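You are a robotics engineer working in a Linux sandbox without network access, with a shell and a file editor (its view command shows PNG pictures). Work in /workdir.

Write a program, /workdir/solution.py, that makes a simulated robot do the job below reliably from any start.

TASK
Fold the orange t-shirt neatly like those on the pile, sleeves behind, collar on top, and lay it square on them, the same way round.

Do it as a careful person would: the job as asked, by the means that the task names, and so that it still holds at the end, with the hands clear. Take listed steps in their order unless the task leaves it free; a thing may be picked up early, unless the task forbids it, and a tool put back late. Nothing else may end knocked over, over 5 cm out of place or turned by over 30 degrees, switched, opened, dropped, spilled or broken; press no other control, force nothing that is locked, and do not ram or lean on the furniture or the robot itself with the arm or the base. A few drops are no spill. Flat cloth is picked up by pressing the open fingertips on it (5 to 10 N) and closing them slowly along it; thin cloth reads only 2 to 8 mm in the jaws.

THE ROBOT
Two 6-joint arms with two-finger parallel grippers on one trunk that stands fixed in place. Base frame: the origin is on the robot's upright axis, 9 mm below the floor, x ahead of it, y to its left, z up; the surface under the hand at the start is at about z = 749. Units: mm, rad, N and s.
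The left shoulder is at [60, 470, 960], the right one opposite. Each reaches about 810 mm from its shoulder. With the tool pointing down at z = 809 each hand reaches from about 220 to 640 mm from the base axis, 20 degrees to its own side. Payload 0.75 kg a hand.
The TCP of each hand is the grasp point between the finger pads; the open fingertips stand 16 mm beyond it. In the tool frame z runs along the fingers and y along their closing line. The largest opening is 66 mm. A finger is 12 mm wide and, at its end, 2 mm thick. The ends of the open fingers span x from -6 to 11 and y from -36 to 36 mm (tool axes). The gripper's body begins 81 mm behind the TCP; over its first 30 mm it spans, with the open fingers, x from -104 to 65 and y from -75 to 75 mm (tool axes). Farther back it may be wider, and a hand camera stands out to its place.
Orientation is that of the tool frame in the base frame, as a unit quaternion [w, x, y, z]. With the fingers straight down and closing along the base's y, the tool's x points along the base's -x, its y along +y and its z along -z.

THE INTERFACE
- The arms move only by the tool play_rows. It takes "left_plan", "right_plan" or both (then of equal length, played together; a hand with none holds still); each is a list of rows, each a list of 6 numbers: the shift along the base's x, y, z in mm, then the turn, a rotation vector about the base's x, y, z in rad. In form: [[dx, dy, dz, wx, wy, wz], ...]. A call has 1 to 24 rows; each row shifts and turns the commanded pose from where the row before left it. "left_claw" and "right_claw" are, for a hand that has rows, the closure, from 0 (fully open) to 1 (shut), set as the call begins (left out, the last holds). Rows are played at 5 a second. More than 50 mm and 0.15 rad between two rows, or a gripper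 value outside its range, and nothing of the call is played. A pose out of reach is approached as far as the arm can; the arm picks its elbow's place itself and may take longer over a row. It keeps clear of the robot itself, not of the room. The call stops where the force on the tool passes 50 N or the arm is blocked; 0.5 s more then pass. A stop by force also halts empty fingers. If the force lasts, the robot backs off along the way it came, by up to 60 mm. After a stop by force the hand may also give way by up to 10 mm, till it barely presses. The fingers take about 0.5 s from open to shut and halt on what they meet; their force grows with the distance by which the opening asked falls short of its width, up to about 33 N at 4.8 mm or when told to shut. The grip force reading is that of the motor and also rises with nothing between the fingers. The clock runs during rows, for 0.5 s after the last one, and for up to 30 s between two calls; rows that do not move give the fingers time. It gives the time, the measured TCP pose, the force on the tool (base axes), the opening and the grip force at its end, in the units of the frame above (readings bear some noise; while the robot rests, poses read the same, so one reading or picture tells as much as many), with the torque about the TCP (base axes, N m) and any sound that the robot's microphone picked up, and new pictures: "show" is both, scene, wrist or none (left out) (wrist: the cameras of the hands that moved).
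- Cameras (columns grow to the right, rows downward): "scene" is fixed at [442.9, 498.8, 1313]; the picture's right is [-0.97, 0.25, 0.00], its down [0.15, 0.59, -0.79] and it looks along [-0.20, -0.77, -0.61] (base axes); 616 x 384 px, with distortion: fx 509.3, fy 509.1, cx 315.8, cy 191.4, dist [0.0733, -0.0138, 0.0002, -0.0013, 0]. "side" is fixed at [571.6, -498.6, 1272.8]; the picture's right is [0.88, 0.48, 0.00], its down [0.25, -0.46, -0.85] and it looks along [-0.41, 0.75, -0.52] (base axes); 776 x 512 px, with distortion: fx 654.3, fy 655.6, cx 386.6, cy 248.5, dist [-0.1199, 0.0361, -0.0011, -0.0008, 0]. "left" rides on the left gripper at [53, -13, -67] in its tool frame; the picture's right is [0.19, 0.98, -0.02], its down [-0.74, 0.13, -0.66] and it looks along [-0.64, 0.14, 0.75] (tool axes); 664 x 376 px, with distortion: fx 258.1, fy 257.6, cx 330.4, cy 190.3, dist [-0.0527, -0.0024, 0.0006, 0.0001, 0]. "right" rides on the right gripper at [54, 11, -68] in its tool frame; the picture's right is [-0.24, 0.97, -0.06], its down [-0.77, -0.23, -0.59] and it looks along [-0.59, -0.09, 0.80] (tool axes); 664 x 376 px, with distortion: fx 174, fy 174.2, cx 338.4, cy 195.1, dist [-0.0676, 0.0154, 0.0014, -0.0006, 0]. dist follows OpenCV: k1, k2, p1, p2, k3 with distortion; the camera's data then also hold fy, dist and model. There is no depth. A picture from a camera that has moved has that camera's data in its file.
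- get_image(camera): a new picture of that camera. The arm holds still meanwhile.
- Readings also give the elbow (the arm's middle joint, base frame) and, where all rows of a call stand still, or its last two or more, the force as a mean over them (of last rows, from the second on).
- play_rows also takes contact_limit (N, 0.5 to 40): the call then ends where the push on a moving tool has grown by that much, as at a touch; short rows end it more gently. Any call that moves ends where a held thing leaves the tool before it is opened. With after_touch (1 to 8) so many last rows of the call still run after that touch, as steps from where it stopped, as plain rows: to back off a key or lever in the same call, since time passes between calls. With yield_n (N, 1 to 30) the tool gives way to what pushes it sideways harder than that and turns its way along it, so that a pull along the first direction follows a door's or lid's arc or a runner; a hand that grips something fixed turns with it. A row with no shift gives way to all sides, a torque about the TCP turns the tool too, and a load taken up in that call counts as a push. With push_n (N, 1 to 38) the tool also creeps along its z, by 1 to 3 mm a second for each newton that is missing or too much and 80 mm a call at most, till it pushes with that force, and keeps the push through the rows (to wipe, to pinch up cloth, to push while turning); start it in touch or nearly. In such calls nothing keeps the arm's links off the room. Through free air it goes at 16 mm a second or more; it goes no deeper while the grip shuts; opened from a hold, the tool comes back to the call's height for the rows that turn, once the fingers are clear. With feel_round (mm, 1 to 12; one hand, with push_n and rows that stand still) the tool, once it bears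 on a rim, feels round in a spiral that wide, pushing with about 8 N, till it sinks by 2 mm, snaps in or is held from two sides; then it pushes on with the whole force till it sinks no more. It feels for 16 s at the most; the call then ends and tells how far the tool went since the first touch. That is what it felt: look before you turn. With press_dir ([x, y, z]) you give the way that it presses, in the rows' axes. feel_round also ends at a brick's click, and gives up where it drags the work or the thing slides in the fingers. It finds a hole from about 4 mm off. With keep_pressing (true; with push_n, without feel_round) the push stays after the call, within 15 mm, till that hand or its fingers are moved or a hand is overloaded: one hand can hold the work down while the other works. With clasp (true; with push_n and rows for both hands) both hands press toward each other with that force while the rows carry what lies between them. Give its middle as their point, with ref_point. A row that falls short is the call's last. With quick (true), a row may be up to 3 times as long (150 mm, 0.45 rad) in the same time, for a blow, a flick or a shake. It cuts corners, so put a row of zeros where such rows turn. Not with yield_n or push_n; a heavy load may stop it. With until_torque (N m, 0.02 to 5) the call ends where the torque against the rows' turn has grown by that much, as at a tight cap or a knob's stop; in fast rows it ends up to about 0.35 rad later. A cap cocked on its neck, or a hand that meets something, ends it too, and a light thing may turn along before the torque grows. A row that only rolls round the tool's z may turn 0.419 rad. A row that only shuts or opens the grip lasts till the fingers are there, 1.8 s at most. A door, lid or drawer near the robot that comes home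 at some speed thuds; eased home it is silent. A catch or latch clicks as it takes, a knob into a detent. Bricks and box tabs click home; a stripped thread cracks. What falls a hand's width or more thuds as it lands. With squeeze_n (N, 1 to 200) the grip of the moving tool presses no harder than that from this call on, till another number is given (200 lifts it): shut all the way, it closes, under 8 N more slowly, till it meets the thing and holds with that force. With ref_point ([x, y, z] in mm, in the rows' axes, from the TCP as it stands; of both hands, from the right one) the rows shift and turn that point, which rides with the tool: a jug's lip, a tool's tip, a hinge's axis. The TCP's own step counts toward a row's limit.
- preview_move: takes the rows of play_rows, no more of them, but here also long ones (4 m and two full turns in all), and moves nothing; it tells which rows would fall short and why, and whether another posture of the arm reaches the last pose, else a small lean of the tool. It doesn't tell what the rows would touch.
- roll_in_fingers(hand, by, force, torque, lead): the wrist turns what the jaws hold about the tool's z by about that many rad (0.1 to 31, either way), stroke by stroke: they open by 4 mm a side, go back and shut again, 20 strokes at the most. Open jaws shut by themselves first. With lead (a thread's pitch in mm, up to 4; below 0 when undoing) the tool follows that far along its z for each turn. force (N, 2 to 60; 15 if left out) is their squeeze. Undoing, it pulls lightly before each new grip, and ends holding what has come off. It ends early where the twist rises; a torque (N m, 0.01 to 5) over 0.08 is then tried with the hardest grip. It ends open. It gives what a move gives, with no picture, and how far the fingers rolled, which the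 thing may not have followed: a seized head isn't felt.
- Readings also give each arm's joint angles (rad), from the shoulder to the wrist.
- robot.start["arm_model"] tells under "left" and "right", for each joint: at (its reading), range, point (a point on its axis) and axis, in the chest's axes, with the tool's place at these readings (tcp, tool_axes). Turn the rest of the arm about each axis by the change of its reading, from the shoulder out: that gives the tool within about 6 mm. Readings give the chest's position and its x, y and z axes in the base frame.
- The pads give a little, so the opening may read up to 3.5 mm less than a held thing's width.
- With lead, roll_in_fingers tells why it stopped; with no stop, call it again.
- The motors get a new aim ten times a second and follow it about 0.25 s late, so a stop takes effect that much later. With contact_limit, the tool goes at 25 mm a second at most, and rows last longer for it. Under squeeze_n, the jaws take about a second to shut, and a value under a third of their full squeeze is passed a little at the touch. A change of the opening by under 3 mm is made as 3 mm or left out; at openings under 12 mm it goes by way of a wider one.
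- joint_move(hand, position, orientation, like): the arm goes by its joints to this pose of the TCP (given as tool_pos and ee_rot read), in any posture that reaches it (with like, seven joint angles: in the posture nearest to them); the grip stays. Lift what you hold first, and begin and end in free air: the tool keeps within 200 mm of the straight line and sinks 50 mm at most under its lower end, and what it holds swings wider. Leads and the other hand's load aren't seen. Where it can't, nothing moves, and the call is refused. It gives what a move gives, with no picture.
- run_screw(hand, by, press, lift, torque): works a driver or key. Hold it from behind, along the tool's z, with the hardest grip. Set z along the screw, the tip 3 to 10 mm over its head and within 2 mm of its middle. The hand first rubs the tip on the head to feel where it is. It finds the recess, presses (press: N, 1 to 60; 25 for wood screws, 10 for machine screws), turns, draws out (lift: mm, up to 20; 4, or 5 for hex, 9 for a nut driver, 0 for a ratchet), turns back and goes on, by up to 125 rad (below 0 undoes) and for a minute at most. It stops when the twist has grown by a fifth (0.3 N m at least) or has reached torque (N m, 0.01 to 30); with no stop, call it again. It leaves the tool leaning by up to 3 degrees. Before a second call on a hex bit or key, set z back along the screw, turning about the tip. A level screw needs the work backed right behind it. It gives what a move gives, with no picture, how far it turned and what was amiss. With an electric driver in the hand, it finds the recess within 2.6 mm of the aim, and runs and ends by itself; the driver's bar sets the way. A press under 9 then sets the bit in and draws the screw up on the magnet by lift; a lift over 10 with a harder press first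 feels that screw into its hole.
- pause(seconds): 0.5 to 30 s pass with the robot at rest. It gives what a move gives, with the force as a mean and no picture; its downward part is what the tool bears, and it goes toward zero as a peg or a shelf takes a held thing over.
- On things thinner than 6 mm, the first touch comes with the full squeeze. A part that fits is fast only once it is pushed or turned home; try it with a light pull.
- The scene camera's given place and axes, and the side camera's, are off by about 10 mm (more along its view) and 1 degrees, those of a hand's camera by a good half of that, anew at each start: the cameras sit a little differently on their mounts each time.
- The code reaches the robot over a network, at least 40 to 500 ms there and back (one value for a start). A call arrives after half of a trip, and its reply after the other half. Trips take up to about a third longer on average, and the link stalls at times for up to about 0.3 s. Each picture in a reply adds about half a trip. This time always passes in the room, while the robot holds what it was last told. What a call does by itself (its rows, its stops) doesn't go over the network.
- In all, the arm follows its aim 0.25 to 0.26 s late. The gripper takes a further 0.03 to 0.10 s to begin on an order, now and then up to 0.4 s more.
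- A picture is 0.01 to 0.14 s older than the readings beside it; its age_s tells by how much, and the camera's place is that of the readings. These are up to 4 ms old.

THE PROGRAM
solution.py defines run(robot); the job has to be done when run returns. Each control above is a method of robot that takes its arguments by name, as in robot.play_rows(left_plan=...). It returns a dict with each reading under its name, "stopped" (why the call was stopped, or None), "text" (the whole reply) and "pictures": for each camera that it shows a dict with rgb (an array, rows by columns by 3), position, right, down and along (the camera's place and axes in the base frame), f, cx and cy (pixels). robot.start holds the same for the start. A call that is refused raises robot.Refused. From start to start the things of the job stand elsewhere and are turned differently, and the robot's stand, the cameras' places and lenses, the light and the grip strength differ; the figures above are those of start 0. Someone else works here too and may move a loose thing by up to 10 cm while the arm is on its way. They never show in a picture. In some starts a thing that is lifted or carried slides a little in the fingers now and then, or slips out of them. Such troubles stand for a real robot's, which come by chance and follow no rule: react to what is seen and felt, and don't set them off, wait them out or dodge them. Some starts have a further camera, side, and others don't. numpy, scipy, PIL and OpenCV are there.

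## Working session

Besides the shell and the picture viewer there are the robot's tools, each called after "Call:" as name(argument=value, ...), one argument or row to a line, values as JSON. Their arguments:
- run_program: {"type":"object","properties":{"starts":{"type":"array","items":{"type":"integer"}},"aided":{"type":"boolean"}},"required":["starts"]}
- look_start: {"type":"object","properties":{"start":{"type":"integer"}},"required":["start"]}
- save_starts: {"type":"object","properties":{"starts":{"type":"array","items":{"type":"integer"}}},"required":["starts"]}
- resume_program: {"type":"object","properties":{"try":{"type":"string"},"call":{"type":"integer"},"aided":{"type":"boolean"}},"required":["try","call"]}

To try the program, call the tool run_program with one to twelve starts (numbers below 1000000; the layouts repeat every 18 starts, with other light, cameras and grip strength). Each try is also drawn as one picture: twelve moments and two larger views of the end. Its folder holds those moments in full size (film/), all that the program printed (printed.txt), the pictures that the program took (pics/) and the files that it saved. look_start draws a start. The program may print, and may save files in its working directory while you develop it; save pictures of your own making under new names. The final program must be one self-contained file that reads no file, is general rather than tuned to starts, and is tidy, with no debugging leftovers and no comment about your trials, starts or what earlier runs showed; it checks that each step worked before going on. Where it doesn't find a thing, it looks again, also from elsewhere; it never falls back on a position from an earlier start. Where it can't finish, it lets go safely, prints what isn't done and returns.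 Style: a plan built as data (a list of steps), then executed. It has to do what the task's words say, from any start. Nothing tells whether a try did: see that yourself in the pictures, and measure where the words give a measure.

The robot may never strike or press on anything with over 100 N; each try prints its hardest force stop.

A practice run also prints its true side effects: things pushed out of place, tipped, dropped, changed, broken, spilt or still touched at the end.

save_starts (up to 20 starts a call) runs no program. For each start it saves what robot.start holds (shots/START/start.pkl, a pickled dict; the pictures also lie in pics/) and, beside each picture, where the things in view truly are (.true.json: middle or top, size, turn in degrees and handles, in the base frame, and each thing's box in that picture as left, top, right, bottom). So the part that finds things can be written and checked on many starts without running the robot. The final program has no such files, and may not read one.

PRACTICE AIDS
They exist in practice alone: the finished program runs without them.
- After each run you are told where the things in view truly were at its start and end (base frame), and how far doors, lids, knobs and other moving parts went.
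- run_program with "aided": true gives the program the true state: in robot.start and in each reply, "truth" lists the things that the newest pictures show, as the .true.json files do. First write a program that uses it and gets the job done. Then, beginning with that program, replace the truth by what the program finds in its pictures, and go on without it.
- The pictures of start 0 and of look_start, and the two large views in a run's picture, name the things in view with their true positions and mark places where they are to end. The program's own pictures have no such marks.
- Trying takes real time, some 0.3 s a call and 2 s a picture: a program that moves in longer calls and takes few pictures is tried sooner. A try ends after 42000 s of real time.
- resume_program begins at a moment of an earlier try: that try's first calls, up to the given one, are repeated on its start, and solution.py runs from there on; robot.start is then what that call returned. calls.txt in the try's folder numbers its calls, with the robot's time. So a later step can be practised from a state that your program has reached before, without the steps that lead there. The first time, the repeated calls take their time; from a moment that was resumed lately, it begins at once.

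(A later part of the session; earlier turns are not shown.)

```bash
cd /workdir && ls && wc -l src/*.py && cat src/d_job.py
```

```text
cal.py
cal2.py
cal_fit.pkl
crop.py
dev.py
dev2.py
drag.py
e10.py
e12.py
e14.py
e15.py
e16.py
e17.py
e18.py
e19.py
e2.py
e3.py
e4.py
e5.py
e5lib.py
e7.py
e8.py
e9.py
ed.py
errs.py
exp.py
fe.py
fin.py
final_047.py
final_latest.py
l2
lg
lib0.py
looks.py
mk
mk.py
mk2.py
mkfinal.py
mkprev.py
mock.py
mock2.py
mont.py
offl.py
old
ov.py
pics
pp.py
rs
runs
sc.py
seg.py
seq.py
shots
sm
solution.py
sq.py
src
src_047
src_ctx5
start0
state2.py
steps.py
stk.py
strips.py
t_cal.py
t_chart.py
t_clear.py
t_clr.py
t_col.py
t_cov.py
t_edge.py
t_end.py
t_fetch.py
t_fw.py
t_gap.py
t_hem.py
t_hull.py
t_lat.py
t_lat2.py
t_lv.py
t_neck.py
t_pat.py
t_pinch.py
t_pk.py
t_sh.py
t_stack.py
t_tip.py
t_tip2.py
t_wr.py
tabmap.py
top.py
util.py
v
var.py
var_base.py
x1.py
  207 src/a_geom.py
  129 src/b2_chart.py
  211 src/b_vision.py
  112 src/c_motion.py
  486 src/d_job.py
 1145 total
# ---------------------------------------------------------------- the job

# Heights over the table (mm) between which each thing's edge is looked for.
FLAT, STRIP, PILE, ON_PILE = (2,), (3, 9), (14, 30), (50, 62)
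PILE_TOP = 41.0
PILE_ROUNDING = 15.0        # by how much its rounded sides make the pile look narrower, mm

# Where the hands look from to measure the flat shirt: x, y aside, height, heading inward, lean.
MEASURING_POSES = [(300, 150, 380, 20, 5), (260, 130, 260, 0, 10), (450, 140, 200, -90, -25),
                   (330, 140, 150, 0, 0), (330, 220, 120, 90, 10), (520, 220, 150, 130, 0),
                   (420, 250, 330, 90, 15)]
WORK_MIDDLE = np.array([460.0, 50.0])

# Leans (deg), tried in turn, that set one fingertip on the table while the other stands on the cloth.
PINCH_TILTS = (2.5, 0, 5)


class Job:
    """What is known of the shirt and the pile, with the moves that fold and the checks that follow them."""

    def __init__(self, robot):
        self.hands = Hands(robot)
        self.table = 740.0          # a first guess; measured with the shirt
        self.shirt = None           # frame in the hem's middle, headed toward the collar
        self.scale = np.ones(2)
        self.cloth = None           # the shirt's patch, as last seen
        self.pile = None            # the pile's box, headed toward the collars
        self.pile_patch = None
        self.home = None            # the frame in which the pile belongs
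        self.stacked = False        # whether the shirt has been laid on the pile
        self.width = None           # what the shirt is folded to
        self.doubted = np.zeros(2)  # where cloth last seemed to have left; found there again, it has not
        self.misses = dict.fromkeys(HANDS, 0)       # pinches in a row that came up empty

    # ------------------------------------------------ looking

    def spot(self, place, colour, heights, within=200, cameras=CAMERAS):
        """The patch nearest to a place in the newest pictures, or None."""
        patches = find_patches(self.hands.views(cameras), colour, self.table + np.array(heights))
        patches = sorted(patches, key=lambda patch: np.linalg.norm(patch.middle - place))
        return patches[0] if patches and np.linalg.norm(patches[0].middle - place) < within else None

    def survey(self, place, colour, heights):
        """Looks at a place with both hands, from elsewhere too if the thing doesn't show."""
        for x, aside, height in ((340, 210, 300), (270, 270, 360), (430, 260, 300)):
            poses = {}
            for hand in HANDS:
                tip = np.array([x, place[1] + SIDE[hand] * aside, self.table + height])
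                way = place - tip[:2]
                tilt = np.arctan2(np.linalg.norm(way) + 55, height + 90) - 38 * DEG
                poses[hand] = Pose(tip, lean(way, tilt) * yawed(heading(way)))
            self.hands.swing(poses, opening=JAW, show="both")
            patch = self.spot(place, colour, heights)
            if patch:
                return patch
        raise Failed("the cameras don't show the cloth")

    def look_down(self, frame):
        """Looks at a folded shirt's place from above, between the right hand's fingers."""
        yaw = wrap(2 * frame.angle) / 2
        pose = Pose(above(frame.origin - 55 * unit(yaw), self.table + 310), yawed(yaw))
        self.hands.swing({**self.left_aside(), "right": pose}, opening=JAW, show="both")

    def left_aside(self):
        return {"left": Pose(np.array([300, 280, self.table + 300]), yawed(-1.2))}

    def measure_shirt(self):
        """Measures the flat shirt from many sides, and by it the errors of the arms and cameras."""
        hands, sightings = self.hands, []
        for errors in [hands.scene_errors] + [arm.errors for arm in hands.arms.values()]:
            errors[:] = 0
        for spot in MEASURING_POSES:
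            x, aside, height, inward, tilt = spot
            yaws = {hand: -SIDE[hand] * inward * DEG for hand in HANDS}
            hands.swing({hand: Pose(np.array([x, 30 + SIDE[hand] * aside, self.table + height]),
                                    lean(unit(yaw), tilt * DEG) * yawed(yaw)) for hand, yaw in yaws.items()},
                        opening=JAW, hold=1, show="both" if spot is MEASURING_POSES[-1] else "wrist")
            for view in hands.views():
                rays = view.edge_rays(view.blobs_near(orange_mask(view.rgb), self.table, WORK_MIDDLE, 380), 6)
                if len(rays) > 20:
                    sightings.append((view, rays))
        if len(sightings) < 6:
            raise Failed("the cameras don't show the orange shirt")
        points = np.vstack([view.on_plane(rays, self.table)[0] for view, rays in sightings])
        guesses = [Frame(np.median(points, axis=0), turn * DEG).moved(-LENGTH / 2) for turn in range(0, 360, 45)]
        rough = place_shirt(points, 1, guesses)[0]
        shirt, z, scale, misses = calibrate(hands.arms.values(), sightings, rough, self.table)
        note("cal", shirt.origin, shirt.angle / DEG, z, scale * 100, np.array(misses))
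        if max(misses) > 4:
            raise Failed("the pictures of the shirt don't agree")
        self.shirt, self.table, self.scale = shirt, z - FLAT[0], scale
        self.cloth = (self.spot(shirt.at(LENGTH / 2, 0), orange_mask, FLAT)
                      or self.survey(shirt.at(LENGTH / 2, 0), orange_mask, FLAT))

    def find_pile(self):
        """Finds the pile where it belongs, its size and the end at which its collars lie."""
        places = [self.home] if self.home else []
        for place in places + [Frame((420, -380), -0.5), Frame((330, -520), -1.0), Frame((580, -300), 0)]:
            for within in (300, 80):
                self.look_down(place)
                patch = self.spot(place.origin, pile_mask, PILE, within)
                if not patch:
                    break
                box = fit_box(patch, 0)
                if box.width > box.length:
                    box = fit_box(patch, box.frame.angle + np.pi / 2)
                place = box.frame
            if patch and 0.4 < box.length / LENGTH < 0.6 and 0.33 < box.width / LENGTH < 0.5:
                break
        else:
            raise Failed("the cameras don't show the pile")
        front, rear = collar_marks(self.hands.views(["right"])[0], box, self.table + PILE_TOP)
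        note("pile", box, front * 1000, rear * 1000)
        if rear > 1.3 * front:
            box = box._replace(frame=box.frame.moved(0, turn=np.pi))
        self.pile, self.pile_patch, self.home = box, patch, box.frame
        self.width = self.width or np.clip(box.width, 172, 184)

    def see_shirt(self, folds):
        """Finds the shirt again after so many side folds; gives its width below the sleeves."""
        self.cloth = self.survey(self.shirt.at(LENGTH / 2, 0), orange_mask, STRIP if folds == 2 else FLAT)
        if folds == 2:
            box = fit_box(self.cloth, self.shirt.angle)
            note("strip", box, [self.between_edges(box.frame, u)[1] * 2 // 1 for u in (-180, -90, 0, 90, 160)])
            if box.width < self.width + 45:
                self.shirt = box.frame.moved(-box.length / 2)
                return box.width
        folds = min(folds, 1)
        guesses = [self.shirt, Frame(self.cloth.middle, self.shirt.angle).moved(-LENGTH / 2, 45 * folds)]
        self.shirt, fold, miss = place_shirt(self.cloth.edge, self.scale, guesses, *[self.width / 2] * folds)
        note("shirt", self.shirt.origin, self.shirt.angle / DEG, fold, miss)
        return 2 * max(self.between_edges(self.shirt, u)[1] for u in (50, 200))

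    # ------------------------------------------------ handling cloth

    def hover(self, poses, opening, patch):
        """Brings the hands over their places, and makes sure that the cloth still lies there."""
        self.hands.swing(poses, opening=opening, show="both")
        if np.linalg.norm(patch.middle - self.doubted) > 10 and has_moved(patch, self.hands.views()):
            self.doubted = patch.middle
            raise Failed("the cloth was moved")
        self.hands.true_up(poses)

    def empty_hands(self):
        return [hand for hand in HANDS if self.hands.opening(hand) < 0.7]

    def pinch(self, rise=0.0):
        self.hands.shift(HANDS, rise * UP, opening=0, hold=2, pace=5, show=SHOW)
        for hand in self.empty_hands():
            self.misses[hand] += 1
        if self.empty_hands():
            raise Failed("the fingers closed on nothing")
        self.misses = dict.fromkeys(HANDS, 0)

    def haul(self, *stages, pace=40, show="none"):
        """Takes held cloth along paths; if a hand loses it on the way, the other lays it back."""
        done = [dict(self.hands.aim)]
        for stage in stages:
            if self.empty_hands():
                self.hands.follow(done[::-1], pace=pace)
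                raise Failed("the cloth slipped out of the fingers")
            self.hands.follow(stage, pace=pace, show=show)
            done += stage

    def let_go(self):
        """Opens the hands a little and lifts those that are near the table."""
        for hand in HANDS:
            with suppress(Stopped, self.hands.robot.Refused):
                self.hands.shift([hand], opening=max(24, self.hands.opening(hand)), hold=1)
        for hand, aim in list(self.hands.aim.items()):
            with suppress(Stopped, self.hands.robot.Refused):
                self.hands.shift([hand], max(0, self.table + 130 - aim.tip[2]) * UP, pace=30)

    def at_sides(self, frame, u, height, v, skew, tilt, roll):
        """Both hands at u and v to either side, leaning inward by tilt and ahead by skew, rolled (deg)."""
        poses = {}
        for hand, side in SIDE.items():
            inward = frame.angle - side * (90 - skew) * DEG
            poses[hand] = Pose(above(frame.at(u, side * v), self.table + height),
                               lean(unit(inward), tilt * DEG) * yawed(inward + side * roll * DEG))
        return poses

    def level(self, poses, askew=0.0):
        """The poses leaned into reach so that both fingertips of a hand stay about equally high."""
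        return {hand: self.hands.arms[hand].within_reach(pose, askew) for hand, pose in poses.items()}

    def between_edges(self, frame, u):
        """The frame midway between the cloth's side edges at u, and how far they lie from it."""
        edges = side_edges(self.cloth, frame, u)
        return frame.moved(u, (edges[1] - edges[-1]) / 2), (edges[1] + edges[-1]) / 2

    # ------------------------------------------------ the side folds

    def slide_shirt(self, folds, goal, presses, yaws, bulge=(0, 0)):
        """Presses on the shirt with both hands and slides it, kept taut, into the frame goal."""
        start, end = self.shirt.moved(LENGTH / 2), goal.moved(LENGTH / 2)
        if start.near(end, 15, 4):
            return
        for frame in (goal, self.shirt):
            presses = {hand: frame.local(self.hands.arms[hand].nearest_on_table(frame.at(*press)))
                       for hand, press in presses.items()}
        way = np.mean([np.linalg.norm(goal.at(*press) - self.shirt.at(*press)) for press in presses.values()])
        size, apart = min(1, way / 150), normed(presses["left"] - presses["right"])

        def poses(share, heights):
            frame, taut = start.toward(end, share), share ** 0.4
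            frame = Frame(frame.origin + size * np.sin(np.pi * share) * np.array(bulge), frame.angle).moved(-LENGTH / 2)
            turn, spread = wrap(frame.angle - end.angle), 7 * size * taut * apart
            return self.level({hand: Pose(above(frame.at(*presses[hand] + side * spread), heights[hand] - folds * taut),
                                          yawed(yaws[hand] * DEG + turn)) for hand, side in SIDE.items()}, 0.15)

        self.hover(poses(0, dict.fromkeys(HANDS, self.table + 60)), 40, self.cloth)
        self.hands.press(HANDS, 63 - 1.5 * folds, 7 + 0.75 * folds)
        heights = {hand: self.hands.aim[hand].tip[2] for hand in HANDS}
        stages = 6 + int(abs(wrap(end.angle - start.angle)) / 0.16)
        self.shirt = goal
        self.hands.follow([poses(share, heights) for share in np.linspace(0, 1, stages + 1)[1:]])
        self.hands.shift(HANDS, 70 * UP)

    def shirt_slid(self, folds, goal, **_):
        self.see_shirt(folds)
        return self.shirt.moved(LENGTH / 2).near(goal.moved(LENGTH / 2), 40, 12)

    def fold_side(self, side):
        """Pinches the hem's corner and the cuff on one side and lays them over onto the back."""
        opening, bite = 36, 23
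        shirt, out = self.shirt, side * unit(self.shirt.angle + np.pi / 2)
        edges = {"left": self.scale * (315, 238), "right": self.scale * (45, 166)}
        yaws = {"left": shirt.angle - np.pi, "right": shirt.angle}
        seen = {hand: np.clip(side_edges(self.cloth, shirt, u)[side], v - 32 - 15 * self.misses[hand], v + 3)
                for hand, (u, v) in edges.items()}
        beyond = dict.fromkeys(HANDS, 0)                # how much farther out the edges prove from close by
        drawn = shirt.moved(0, side * opening / 2)      # the closing fingers draw the shirt outward

        def poses(turn, height, tilt=0.0, inward=0.0):
            result = {}
            for hand, (u, v) in edges.items():
                crease = seen[hand] - v + self.width / 2 - 7
                radius = seen[hand] + beyond[hand] - bite - crease
                place = drawn.at(u, side * (crease + radius * np.cos(turn) - inward))
                result[hand] = Pose(above(place, self.table + height + 0.8 * radius * np.sin(turn)),
                                    lean(out, tilt * DEG) * yawed(yaws[hand]))
            return result

        def astride(height):
            return self.level({hand: poses(0, height, -PINCH_TILTS[self.misses[hand] % 3])[hand] for hand in HANDS})

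        self.hover(astride(40), opening, self.cloth)
        for view in self.hands.views(HANDS):
            edge = shirt.moved(edges[view.name][0], side * seen[view.name])
            beyond[view.name] = edge_offset(view, edge, side, self.table + FLAT[0])
        note("moved beyond", *beyond.values())
        self.hands.go(astride(28))
        self.hands.press(HANDS, 34, 9)
        self.pinch(1)
        arc = [poses(np.pi * t, 5 + 10 * t, 20 * max(0, 2 * t - 1)) for t in np.linspace(0, 1, 13)[1:]]
        self.shirt = drawn
        self.haul(arc[:4], arc[4:])
        self.hands.shift(HANDS, opening=20, hold=1)
        self.hands.follow([poses(np.pi, 25, 15, 22), poses(np.pi, 80, 10, 35)], pace=20)

    def side_folded(self, side):
        if side > 0:
            return self.see_shirt(1) < CUT["hem"][1] + self.width / 2 + 35
        return self.see_shirt(2) < self.width + 35

    # ------------------------------------------------ the pile

    def pile_goal(self):
        """Where the pile lies in line with the folded strip, collar to collar."""
        return self.shirt.moved(LENGTH + 20 + self.pile.length / 2, turn=np.pi)

    def see_pile(self):
        """Finds the pile again, by the orange shirt once that lies on it."""
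        colour, heights, cameras = (packet_mask, ON_PILE, ["right"]) if self.stacked else (pile_mask, PILE, CAMERAS)
        self.look_down(self.pile.frame)
        self.pile_patch = (self.spot(self.pile.frame.origin, colour, heights, cameras=cameras)
                           or self.survey(self.pile.frame.origin, colour, heights))
        self.pile = fit_box(self.pile_patch, self.pile.frame.angle)

    def fetch_pile(self):
        """Presses the right hand's open fingers into the pile and slides it up to the shirt."""
        if self.pile.frame is self.home:
            self.find_pile()
        start, end = self.pile.frame.moved(5), self.pile_goal().moved(5)
        if start.near(end, 15, 6):
            return
        end.origin += 18 * normed(end.origin - start.origin)        # the soft pile trails the fingers
        turn = wrap(end.angle - start.angle)
        middle_yaw = 0.4 + wrap(2 * (start.angle + turn / 2 - 0.4)) / 2
        swerve = 0.45 * max(0, end.local(start.origin)[0]) * end.axes[0]        # round the shirt's collar

        def pose(share, height):
            tip = above(start.toward(end, share).origin - np.sin(np.pi * share) * swerve, self.table + height)
            return self.level({"right": Pose(tip, yawed(middle_yaw + 1.05 * (share - 0.5) * turn))})

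        self.hover({**self.left_aside(), **pose(0, 105)}, JAW, self.pile_patch)
        self.hands.go(pose(0, 19), pace=20)
        self.pile = self.pile._replace(frame=self.pile_goal())
        self.hands.follow([pose(share, 19) for share in np.linspace(0, 1, 9)[1:]], pace=30)
        self.hands.go(pose(1, 120))

    def pile_fetched(self):
        if self.pile.frame is self.home:
            return False
        self.see_pile()
        note("fetched", self.pile, self.pile_goal().local(self.pile.frame.origin), wrap(self.pile.frame.angle - self.pile_goal().angle) / DEG)
        return self.pile.frame.near(self.pile_goal(), 28, 10)

    def fold_onto_pile(self):
        """Draws the strip by its shoulders onto the pile, as far as its hem, and lays the upper half back over.

        The hem trails all the way: hung free, the strip would unfold; dragged flat, it would roll up the top shirt."""
        strip, grip, opening = fit_box(self.cloth, self.shirt.angle + np.pi), 34, 44
        lane, half = self.between_edges(strip.frame, grip - strip.length / 2)
        v, edge = max(half - 8, 73), self.pile.frame.moved(self.pile.length / 2 + 3, -6)
        back, end, low = grip + 29 - LENGTH * self.scale[0], -4 - grip, STAND_TOP + 28 - self.table - PILE_TOP

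        def over_pile(*keys):
            """Poses from u, shift to the left, height, narrowing, skew and roll; closer hands lean more."""
            return [self.at_sides(edge.moved(u, aside), 0, PILE_TOP + height, v - narrow, skew,
                                  34 + 0.48 * narrow + np.interp(roll, (-25, -10, 32, 85), (-6, 0, 0, 4)), roll)
                    for u, aside, height, narrow, skew, roll in keys]

        self.hover(self.level(self.at_sides(lane, 0, 40, half + 12 - opening / 2, 2, 12, -70)), opening, self.cloth)
        self.hands.press(HANDS, 38, 7)
        self.pinch(-4)
        self.haul([self.at_sides(lane, 0, 8, v, 2, 12, -70), self.at_sides(lane, 0, 45, v, 4, 15, -60),
                   self.at_sides(lane, -5, 100, v, 5, 20, -50)] + over_pile((10, 0, 150, 0, 5, -25)), pace=30)
        self.hands.true_up(HANDS, UP)
        self.haul(over_pile((-50, -4, 205, 0, 2, 5), (-75, -6, 245, 0, 2, 30)), pace=25, show="both")
        drift = hem_offset(self.hands.views(HANDS), edge.moved(88, 11), self.table + 6)
        steer = np.clip(-6 - 1.2 * drift, -55, 35)
        note("lifted", drift, steer)
        self.haul(over_pile((-115, steer, 285, 0, 0, 20), (-142, steer, 300, 0, 0, 15)), pace=20, show=SHOW2)
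        note("steep")
        self.hands.drop_trim(HANDS)
        self.haul(over_pile((-220, 0.9 * steer, 235, 0, 0, 5), (-278, 0.8 * steer, 160, 0, -2, -5),
                            (-305, 0.7 * steer, low, 0, -4, -10), (back, 0.6 * steer, low, 0, -4, -10),
                            (back + 45, 0.2 * steer, 145, 0, -4, 20)), pace=35)
        self.hands.true_up(HANDS, UP)
        # The hands are closest while the hanging sleeves touch down, so that these fall inward.
        lay = over_pile(*curve([(back + 50, 0, 150, 0, -4, 20), (end - 200, 0, 182, 27, 0, 25),
                                (end - 140, 0, 163, 27, 2, 25), (end - 90, 0, 126, 17, 4, 32),
                                (end - 35, 0, 72, 0, 6, 55), (end + 8, 0, 24, -2, 8, 85)]))
        self.haul(lay[:2], pace=30, show=SHOW2)
        note("drawn")
        self.hands.drop_trim(HANDS)
        self.haul(lay[2:], pace=30)
        self.stacked = True
        self.hands.shift(HANDS, opening=20, hold=1)
        self.hands.follow([self.at_sides(edge, end + 8, PILE_TOP + 32, v + 34, 8, 38, 85),
                           self.at_sides(edge, end, PILE_TOP + 95, v + 55, 8, 30, 85)], pace=25)

    def folded_on_pile(self):
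        pile = self.pile._replace(width=self.pile.width + PILE_ROUNDING)
        self.see_pile()
        if not self.stacked:
            self.see_shirt(2)
            return False
        note("stacked", self.pile, pile.frame.local(self.pile.frame.origin), wrap(self.pile.frame.angle - pile.frame.angle) / DEG, misfit(self.pile, pile))
        if misfit(self.pile, pile) > 25:
            raise Failed(f"its size or edges are {misfit(self.pile, pile):.0f} mm off the pile's")
        return True

    def pat_flat(self):
        """Pats down the folded shirt's collar, and its sides where the sleeves lie under it."""
        frame = self.pile.frame
        spots = [(-65, 48), (-10, 48), (45, 48), (58, 0), (45, -48), (-10, -48), (-65, -48)]
        path = [self.level({"right": Pose(above(frame.at(*spot), self.table + PILE_TOP + height),
                                          yawed(wrap(2 * frame.angle) / 2))})
                for spot in spots for height in (65, 8, 8, 70)]
        self.hands.swing(path[0], opening=44)
        self.hands.follow(path[1:], pace=25)

    def still_square(self):
        packet = self.pile
        self.see_pile()
        note("patted", self.pile)
        return self.pile.frame.near(packet.frame, 20, 8)

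    def return_pile(self):
        """Pushes the pile by its side toward its place, first off the robot's stand if the hand needs the room."""
        start, gap, dent = self.pile.frame, 20, 12
        if start.near(self.home, 20, 12):
            return
        way = self.home.origin - start.origin
        detours = [Frame(start.origin + 0.4 * np.linalg.norm(way) * unit(heading(way) - turn * DEG), start.angle)
                   for turn in range(0, 91, 5)]
        for goal in [self.home] + detours:
            stand = pushing_stand(self.pile, goal)
            if start.outer(stand).at(-gap, 0)[0] > NEAREST - 6:
                break

        def pose(share, ahead, height):
            frame = start.on_arc(goal, share).outer(stand)
            return self.level({"right": Pose(above(frame.at(ahead, 0), self.table + height),
                                             lean(frame.axes[0], 12 * DEG) * yawed(frame.angle))}, 0.15)

        note("moved push", stand.origin, stand.angle / DEG, goal.origin, goal.angle / DEG)
        self.hover({**self.left_aside(), **pose(0, -gap, 110)}, JAW, self.pile_patch)
        self.hands.follow([pose(0, -gap, 3), pose(0, dent, 3)], pace=20, show=SHOW2)
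        self.pile = self.pile._replace(frame=goal)
        self.hands.follow([pose(share, dent, 3) for share in np.linspace(0, 1, 9)[1:]], pace=20, show=SHOW2)
        self.hands.follow([pose(1, -gap, 8), pose(1, -gap - 10, 120)])

    def pile_returned(self):
        self.see_pile()
        note("returned", self.pile, self.home.local(self.pile.frame.origin), wrap(self.pile.frame.angle - self.home.angle) / DEG)
        return self.pile.frame.near(self.home, 22, 14)


# ---------------------------------------------------------------- the plan

# A step that fails is tried again, beginning so many steps back.
Step = namedtuple("Step", "name act check details back tries", defaults=(None, {}, 0, 4))


def make_plan():
    return [
        Step("measure the shirt", Job.measure_shirt),
        Step("measure the pile", Job.find_pile),
        Step("turn the shirt crosswise", Job.slide_shirt, Job.shirt_slid,
             dict(folds=0, goal=Frame((518, -122), 91 * DEG), bulge=(10, 30),
                  presses={"left": (385, 65), "right": (65, -50)}, yaws={"left": 50, "right": 75})),
        Step("fold in the near side", Job.fold_side, Job.side_folded, dict(side=1), back=1),
        Step("draw the shirt nearer", Job.slide_shirt, Job.shirt_slid,
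             dict(folds=1, goal=Frame((332, -130), 90 * DEG),
                  presses={"left": (360, 45), "right": (60, 45)}, yaws={"left": -40, "right": 55})),
        Step("fold in the far side", Job.fold_side, Job.side_folded, dict(side=-1), back=1),
        Step("turn the collar toward the robot", Job.slide_shirt, Job.shirt_slid,
             dict(folds=2, goal=Frame((675, -25), 162 * DEG),
                  presses={"left": (370, 0), "right": (105, 20)}, yaws={"left": 15, "right": 55})),
        Step("make room for the pile", Job.slide_shirt, Job.shirt_slid,
             dict(folds=2, goal=Frame((795, 266), -138.5 * DEG),
                  presses={"left": (115, -15), "right": (370, 25)}, yaws={"left": -5, "right": 60})),
        Step("slide the pile within reach of both hands", Job.fetch_pile, Job.pile_fetched),
        Step("fold the shirt in half on the pile", Job.fold_onto_pile, Job.folded_on_pile, back=2),
        Step("pat the shirt flat", Job.pat_flat, Job.still_square),
        Step("slide the pile back to its place", Job.return_pile, Job.pile_returned, tries=7),
    ]


def attempt(job, step):
    """Does a step and checks it; gives what went wrong, or None."""
    trouble = None
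    note("STEP", step.name)
    try:
        step.act(job, **step.details)
    except Failed as failure:
        trouble = str(failure)
        note("TROUBLE", failure)
        job.let_go()
    if not step.check:
        return trouble
    return None if step.check(job, **step.details) else trouble or "it doesn't look right afterwards"


def execute(job, plan):
    """Works through a plan; gives the steps that are left undone."""
    number, failures = 0, Counter()
    while number < len(plan):
        step = plan[number]
        try:
            trouble = attempt(job, step)
            failures[number] += bool(trouble)
            if failures[number] == step.tries:
                raise Failed(trouble)
        except (Failed, job.hands.robot.Refused) as failure:
            print(f"Could not {step.name}: {failure}.")
            job.let_go()
            break
        if trouble: note("TROUBLE check")
        number += -step.back if trouble else 1
    return plan[number:]


def run(robot):
    job = Job(robot)
    undone = execute(job, make_plan())
    if len(undone) > 1 and job.pile and job.pile.frame is not job.home:
        undone[-1:] = execute(job, undone[-1:])         # the pile goes back in any case
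    if undone:
        print("Not done: " + "; ".join(step.name for step in undone) + ".")
    else:
        print("The orange shirt lies folded on the pile.")
```

```bash
cd /workdir && cat src/c_motion.py; cat mk.py mkfinal.py; cat dev2.py; cat var.py
```

```text
# ---------------------------------------------------------------- motion

class Stopped(Failed):
    """The robot ended a move early."""


class Hands:
    """Moves the hands through true poses and keeps the newest readings."""

    def __init__(self, robot):
        self.robot, self.reply = robot, robot.start
        self.arms = {hand: Arm(robot.start, hand) for hand in HANDS}
        self.sent = {hand: read_pose(robot.start, hand) for hand in HANDS}
        self.aim = {hand: self.pose(hand) for hand in HANDS}
        self.trim = {}              # by hand, what makes up for the soft joints
        self.drop_trim(HANDS)
        self.scene_errors = np.zeros(6)

    def pose(self, hand):
        return self.arms[hand].true_pose(read_pose(self.reply, hand))

    def opening(self, hand):
        return self.reply[hand + "_grip_width"]

    def push(self, hand):
        return self.reply[hand + "_contact_force"][2]

    def views(self, cameras=CAMERAS):
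        """The pictures of these cameras that came with the newest readings."""
        pictures = self.reply["pictures"]
        return [View(name, pictures[name], np.zeros(6), self.arms[name], read_pose(self.reply, name))
                if name in HANDS else View(name, pictures[name], self.scene_errors)
                for name in cameras if name in pictures]

    def rows_to(self, poses, pace):
        """Rows that take each hand on to its pose, equally many for all."""
        steps = {}
        for hand, pose in poses.items():
            arm, trim, old = self.arms[hand], self.trim[hand], self.sent[hand]
            self.aim[hand] = arm.within_reach(pose)
            read = arm.as_read(self.aim[hand])
            new = self.sent[hand] = Pose(read.tip + trim.tip, trim.rot * read.rot)
            shift = new.tip - old.tip - TIP * (new.rot.apply(UP) - old.rot.apply(UP))
            steps[hand] = np.r_[shift, (new.rot * old.rot.inv()).as_rotvec()]
        count = 1 + int(max(max(np.linalg.norm(step[:3]) / pace, np.linalg.norm(step[3:]) / 0.14)
                            for step in steps.values()))
        return [{hand: (step / count).tolist() for hand, step in steps.items()}] * count

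    def follow(self, path, opening=None, pace=45, hold=0, show="none"):
        """Plays a path, a list of poses by hand, setting the opening (mm) as it begins."""
        hands = list(path[0])
        rows = [(k, row) for k, poses in enumerate(path) for row in self.rows_to(poses, pace)]
        rows += [(len(path), {hand: [0.0] * 6 for hand in hands})] * hold
        claws = {} if opening is None else {hand + "_claw": max(0, 1 - opening / JAW) for hand in hands}
        for first in range(0, len(rows), 24):
            plans = {hand + "_plan": [row[hand] for _, row in rows[first:first + 24]] for hand in hands}
            last = first + 24 >= len(rows)
            self.reply = self.robot.play_rows(show=show if last else "none", **plans, **claws)
            short = re.search(r"row (\d+): [^()]*short by ([\d.]+) mm and ([\d.]+) rad", self.reply["text"])
            if self.reply["stopped"] or short:
                for hand in hands:
                    self.sent[hand], self.aim[hand] = read_pose(self.reply, hand), self.pose(hand)
                self.drop_trim(hands)
                if self.reply["stopped"] or float(short[2]) > 25 or float(short[3]) > 0.25:
                    raise Stopped(self.reply["stopped"] or "an arm can't reach its pose")
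                note("TROUBLE short", short[0])
                rest = path[rows[first + int(short[1]) - 1][0] + 1:]
                if rest or not last:
                    self.follow(rest or [{hand: self.aim[hand] for hand in hands}], opening, pace, hold, show)
                return

    def go(self, poses, **how):
        self.follow([poses], **how)

    def shift(self, hands, by=(0, 0, 0), **how):
        self.go({hand: Pose(self.aim[hand].tip + by, self.aim[hand].rot) for hand in hands}, **how)

    def swing(self, poses, **how):
        """Goes through free air, turning each wrist the way round that its range allows."""
        path = [{}, {}, {}]
        for hand, pose in poses.items():
            first, last = (self.arms[hand].spell(end) for end in (self.aim[hand], pose))
            for stage, x in zip(path, np.linspace(first, last, 4)[1:]):
                stage[hand] = Pose(x[:3], Rot.from_rotvec(x[3:6]) * yawed(x[6]))
        self.drop_trim(poses)
        self.follow(path, **how)

    def drop_trim(self, hands):
        self.trim.update(dict.fromkeys(hands, Pose(np.zeros(3), Rot.identity())))

    def true_up(self, hands, axes=(1, 1, 0)):
        """From the next move on, makes up for how far the hands now rest from their aims."""
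        for hand in hands:
            aim, pose, trim = self.aim[hand], self.pose(hand), self.trim[hand]
            shift = trim.tip + 0.7 * (aim.tip - pose.tip) * axes
            turn = trim.rot.as_rotvec() + 0.8 * (aim.rot * pose.rot.inv()).as_rotvec()
            self.trim[hand] = Pose(np.clip(shift, -20, 20), Rot.from_rotvec(np.clip(turn, -0.08, 0.08)))

    def press(self, hands, depth, force):
        """Sinks the hands by about depth, then on until each pushes with about this force."""
        sink = {hand: depth for hand in hands}
        for _ in range(7):
            self.go({hand: Pose(self.aim[hand].tip - sink[hand] * UP, self.aim[hand].rot)
                     for hand in sink}, pace=16)
            missing = {hand: force - self.push(hand) for hand in hands}
            sink = {hand: np.clip(0.8 * lack, -6, 6) for hand, lack in missing.items() if not -6 < lack < 2}
            if not sink:
                return
        raise Failed("the fingers found no surface to press on")



"""mk.py [RUN STEP [LAST]]: builds the development solution.py, to resume at a step of a run"""
import sys,pickle,zlib,base64
s=''.join(open(f).read() for f in('src/a_geom.py','src/b_vision.py','src/b2_chart.py','src/c_motion.py','src/d_job.py','dev2.py','var.py'))
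a=sys.argv[1:]
if len(a)>1:
    raw=open(f'runs/{a[0]}/state_{int(a[1]):02d}.pkl','rb').read(); st=pickle.loads(raw); print(st['step'],'call',st['call'])
    s+='RESUME=pickle.loads(zlib.decompress(base64.b64decode(%r)))\n'%base64.b64encode(zlib.compress(raw))
if len(a) in(1,3): s+='LAST=%s\n'%a[-1]
open('solution.py','w').write(s)
"""builds the final solution.py"""
import re,ast
s=''.join(open(f).read() for f in('src/a_geom.py','src/b_vision.py','src/b2_chart.py','src/c_motion.py','src/d_job.py'))
s=re.sub(r'^ *(if trouble: )?note\(.*\n','',s,flags=re.M)
s=re.sub(r', show=SHOW2?','',s)
assert not re.search(r'note\(|VAR|SHOW|truth|open\(',s)
ast.parse(s); open('solution.py','w').write(s); open('final_latest.py','w').write(s)
print(len(s.splitlines()),'lines; longest',max(map(len,s.splitlines())))

# ---- development harness (never part of the final program)
import pickle, base64, time, zlib, sys
np.set_printoptions(suppress=True, precision=1, linewidth=220)
LOG = open('log.txt', 'w')
def fmt(a):
    if isinstance(a, Box): return 'Box(%.0f,%.0f %.1f° %.0fx%.0f)' % (*a.frame.origin, a.frame.angle / DEG, a.length, a.width)
    return '%.1f' % a if isinstance(a, (float, np.floating)) else str(a)
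def log(*a): LOG.write(' '.join(map(fmt, a)) + '\n'); LOG.flush()
TRUTH = {}; CALLS = [0]; T0 = time.time(); JOB = []; VAR = {}; SHOW = 'none'; SHOW2 = 'scene'; STEP = [-1, '']
class Spy:
    def __init__(s, robot):
        s.r = robot; s.start = robot.start; s.note(s.start); s.Refused = robot.Refused
    def note(s, r):
        for o in r.get('truth', []): TRUTH[o['name']] = o
    def __getattr__(s, name):
        def call(**k):
            r = getattr(s.r, name)(**k); CALLS[0] += 1; s.note(r); return r
        return call
_follow = Hands.follow
def follow(s, path, *args, **how):
    f = sys._getframe(1); names = []
    while f and len(names) < 3: names.append(f.f_code.co_name); f = f.f_back
    try: _follow(s, path, *args, **how)
    finally:
        r = s.reply
        for h in path[0]:
            p = s.pose(h); a = s.aim[h]
            log(CALLS[0], '<'.join(n for n in names if n != 'go')[:24], h[0], 't', r['clock'], 'aim', a.tip.round(0), 'err', p.tip - a.tip, 'rot', (p.rot * a.rot.inv()).as_rotvec() / DEG,
                'z', (100 * a.rot.apply(UP)).round(), 'q', (np.array(r[h + '_joint angles'][4:]) / DEG).round(), 'Fz', r[h + '_contact_force'][2], 'w', r[h + '_grip_width'], r['stopped'] or '',
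                [l[:160] for l in r['text'].split('\n') if 'short' in l] or '', round(time.time() - T0))
Hands.follow = follow
def plain(x):
    if isinstance(x, Frame): return ('F', x.origin, x.angle, id(x))
    if isinstance(x, Rot): return ('R', x.as_quat())
    if callable(x): return ('C', x.__name__)
    if hasattr(x, '_fields'): return ('N', type(x).__name__, [plain(y) for y in x])
    if isinstance(x, dict): return ('D', {k: plain(y) for k, y in x.items()})
    return ('V', x)
FRAMES = {}
def rich(x):
    k = x[0]
    if k == 'F': return FRAMES.setdefault(x[3], Frame(x[1], x[2]))
    if k == 'R': return Rot.from_quat(x[1])
    if k == 'C': return globals()[x[1]]
    if k == 'N': return globals()[x[1]](*map(rich, x[2]))
    if k == 'D': return {k: rich(y) for k, y in x[1].items()}
    return x[1]
def note(tag, *a):
    job = JOB[0]; H = job.hands
    log('#', tag, *a, '@%d t%.0f' % (CALLS[0], H.reply['clock']))
    if tag == 'STEP':
        if a[0] != STEP[1]:
            STEP[:] = [s.name for s in _plan()].index(a[0]), a[0]
            pickle.dump(dict(step=a[0], call=CALLS[0], truth=dict(TRUTH), layout=VAR['layout'], job=plain({k: v for k, v in vars(job).items() if k != 'hands'}), hands=plain({k: getattr(H, k) for k in ('sent', 'aim', 'trim', 'scene_errors')}),
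                         arms={h: vars(H.arms[h]) for h in HANDS}), open('state_%02d.pkl' % STEP[0], 'wb'))
    elif not tag.startswith(('TROUBLE', 'moved')):
        out = {}
        for v in H.views():
            place, axes = v.camera(); out[v.name] = dict(v.picture, position=place, right=axes[0], down=axes[1], along=axes[2])
        pickle.dump((out, dict(TRUTH), job.table), open('look_%d%s.pkl' % (STEP[0], tag), 'wb'))
        for n, o in TRUTH.items():
            if 'orange' in n or ('kids' in n and tag in ('pile', 'fetched', 'stacked', 'patted', 'returned')): log('   TRUE', n[:12], str({k: o[k] for k in o if k not in ('name', 'box')}).replace('.0', '').replace(', ', ',').replace("'", ''))
def wrist_angles(arm, pose):
    w, tool = arm.wrist(pose), pose.rot.apply(UP); out, sl = normed(w * [1, 1, 0]), arm.upper_arm_slope(w)
    fore = normed(w - arm.upper * (np.cos(sl) * out + np.sin(sl) * UP)); n = normed(np.cross(fore, tool)); p = np.cross(UP, out); y = pose.rot.apply([0, 1, 0])
    return np.array([np.arctan2(np.cross(p, n) @ fore, p @ n), np.arccos(fore @ tool), np.arctan2(np.cross(n, y) @ tool, n @ y)]) / DEG
_rows_to = Hands.rows_to
def rows_to(s, poses, pace):
    rows = _rows_to(s, poses, pace)
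    for h in poses:
        q = wrist_angles(s.arms[h], s.aim[h]); extra = (s.aim[h].rot * poses[h].rot.inv()).magnitude() / DEG
        if abs(q[0]) > 140 or q[1] < 10 or abs(q[2]) > 168 or not s.arms[h].reaches(s.aim[h]) or (extra > 4 and s.aim[h].tip[2] < 800): log('   RISK', h, s.aim[h].tip.round(), q.round(), s.arms[h].reaches(s.aim[h]), extra)
    return rows
Hands.rows_to = rows_to
_init, _run, _plan = Job.__init__, run, make_plan
RESUME = None; LAST = 99
LAYOUTS = np.array([(426,54),(454,50),(434,71),(443,148),(419,124),(462,50),(437,25),(428,58),(502,137),(458,109),(453,52),(486,125),(491,-32),(496,137),(468,156),(513,161),(455,-81),(466,27)])
def init(s, robot):
    JOB.append(s)
    if not RESUME: return _init(s, robot)
    Arm.__init__ = lambda a, start, hand: vars(a).update(RESUME['arms'][hand])
    _init(s, robot); vars(s).update(rich(RESUME['job'])); vars(s.hands).update(rich(RESUME['hands']))
Job.__init__ = init
def make_plan():
    plan = _plan()
    return plan[[s.name for s in plan].index(RESUME['step']) if RESUME else 0:LAST + 1]
def run(robot):
    if RESUME: TRUTH.update(RESUME['truth']); CALLS[0] = RESUME['call']
    spy = Spy(robot); o = TRUTH.get('orange t-shirt')
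    VAR['layout'] = RESUME['layout'] if RESUME else int(np.linalg.norm(LAYOUTS - o['centre'][:2], axis=1).argmin()) if o else 0
    VAR.update(variant(VAR['layout'])); log('# VAR', VAR)
    _run(spy)
def variant(k):
    return {}
_pinch = Job.pinch
def pinch(s, *a):
    s.hands.robot.get_image(camera='left')
    try: _pinch(s, *a)
    finally: s.hands.robot.get_image(camera='left')
Job.pinch = pinch
```

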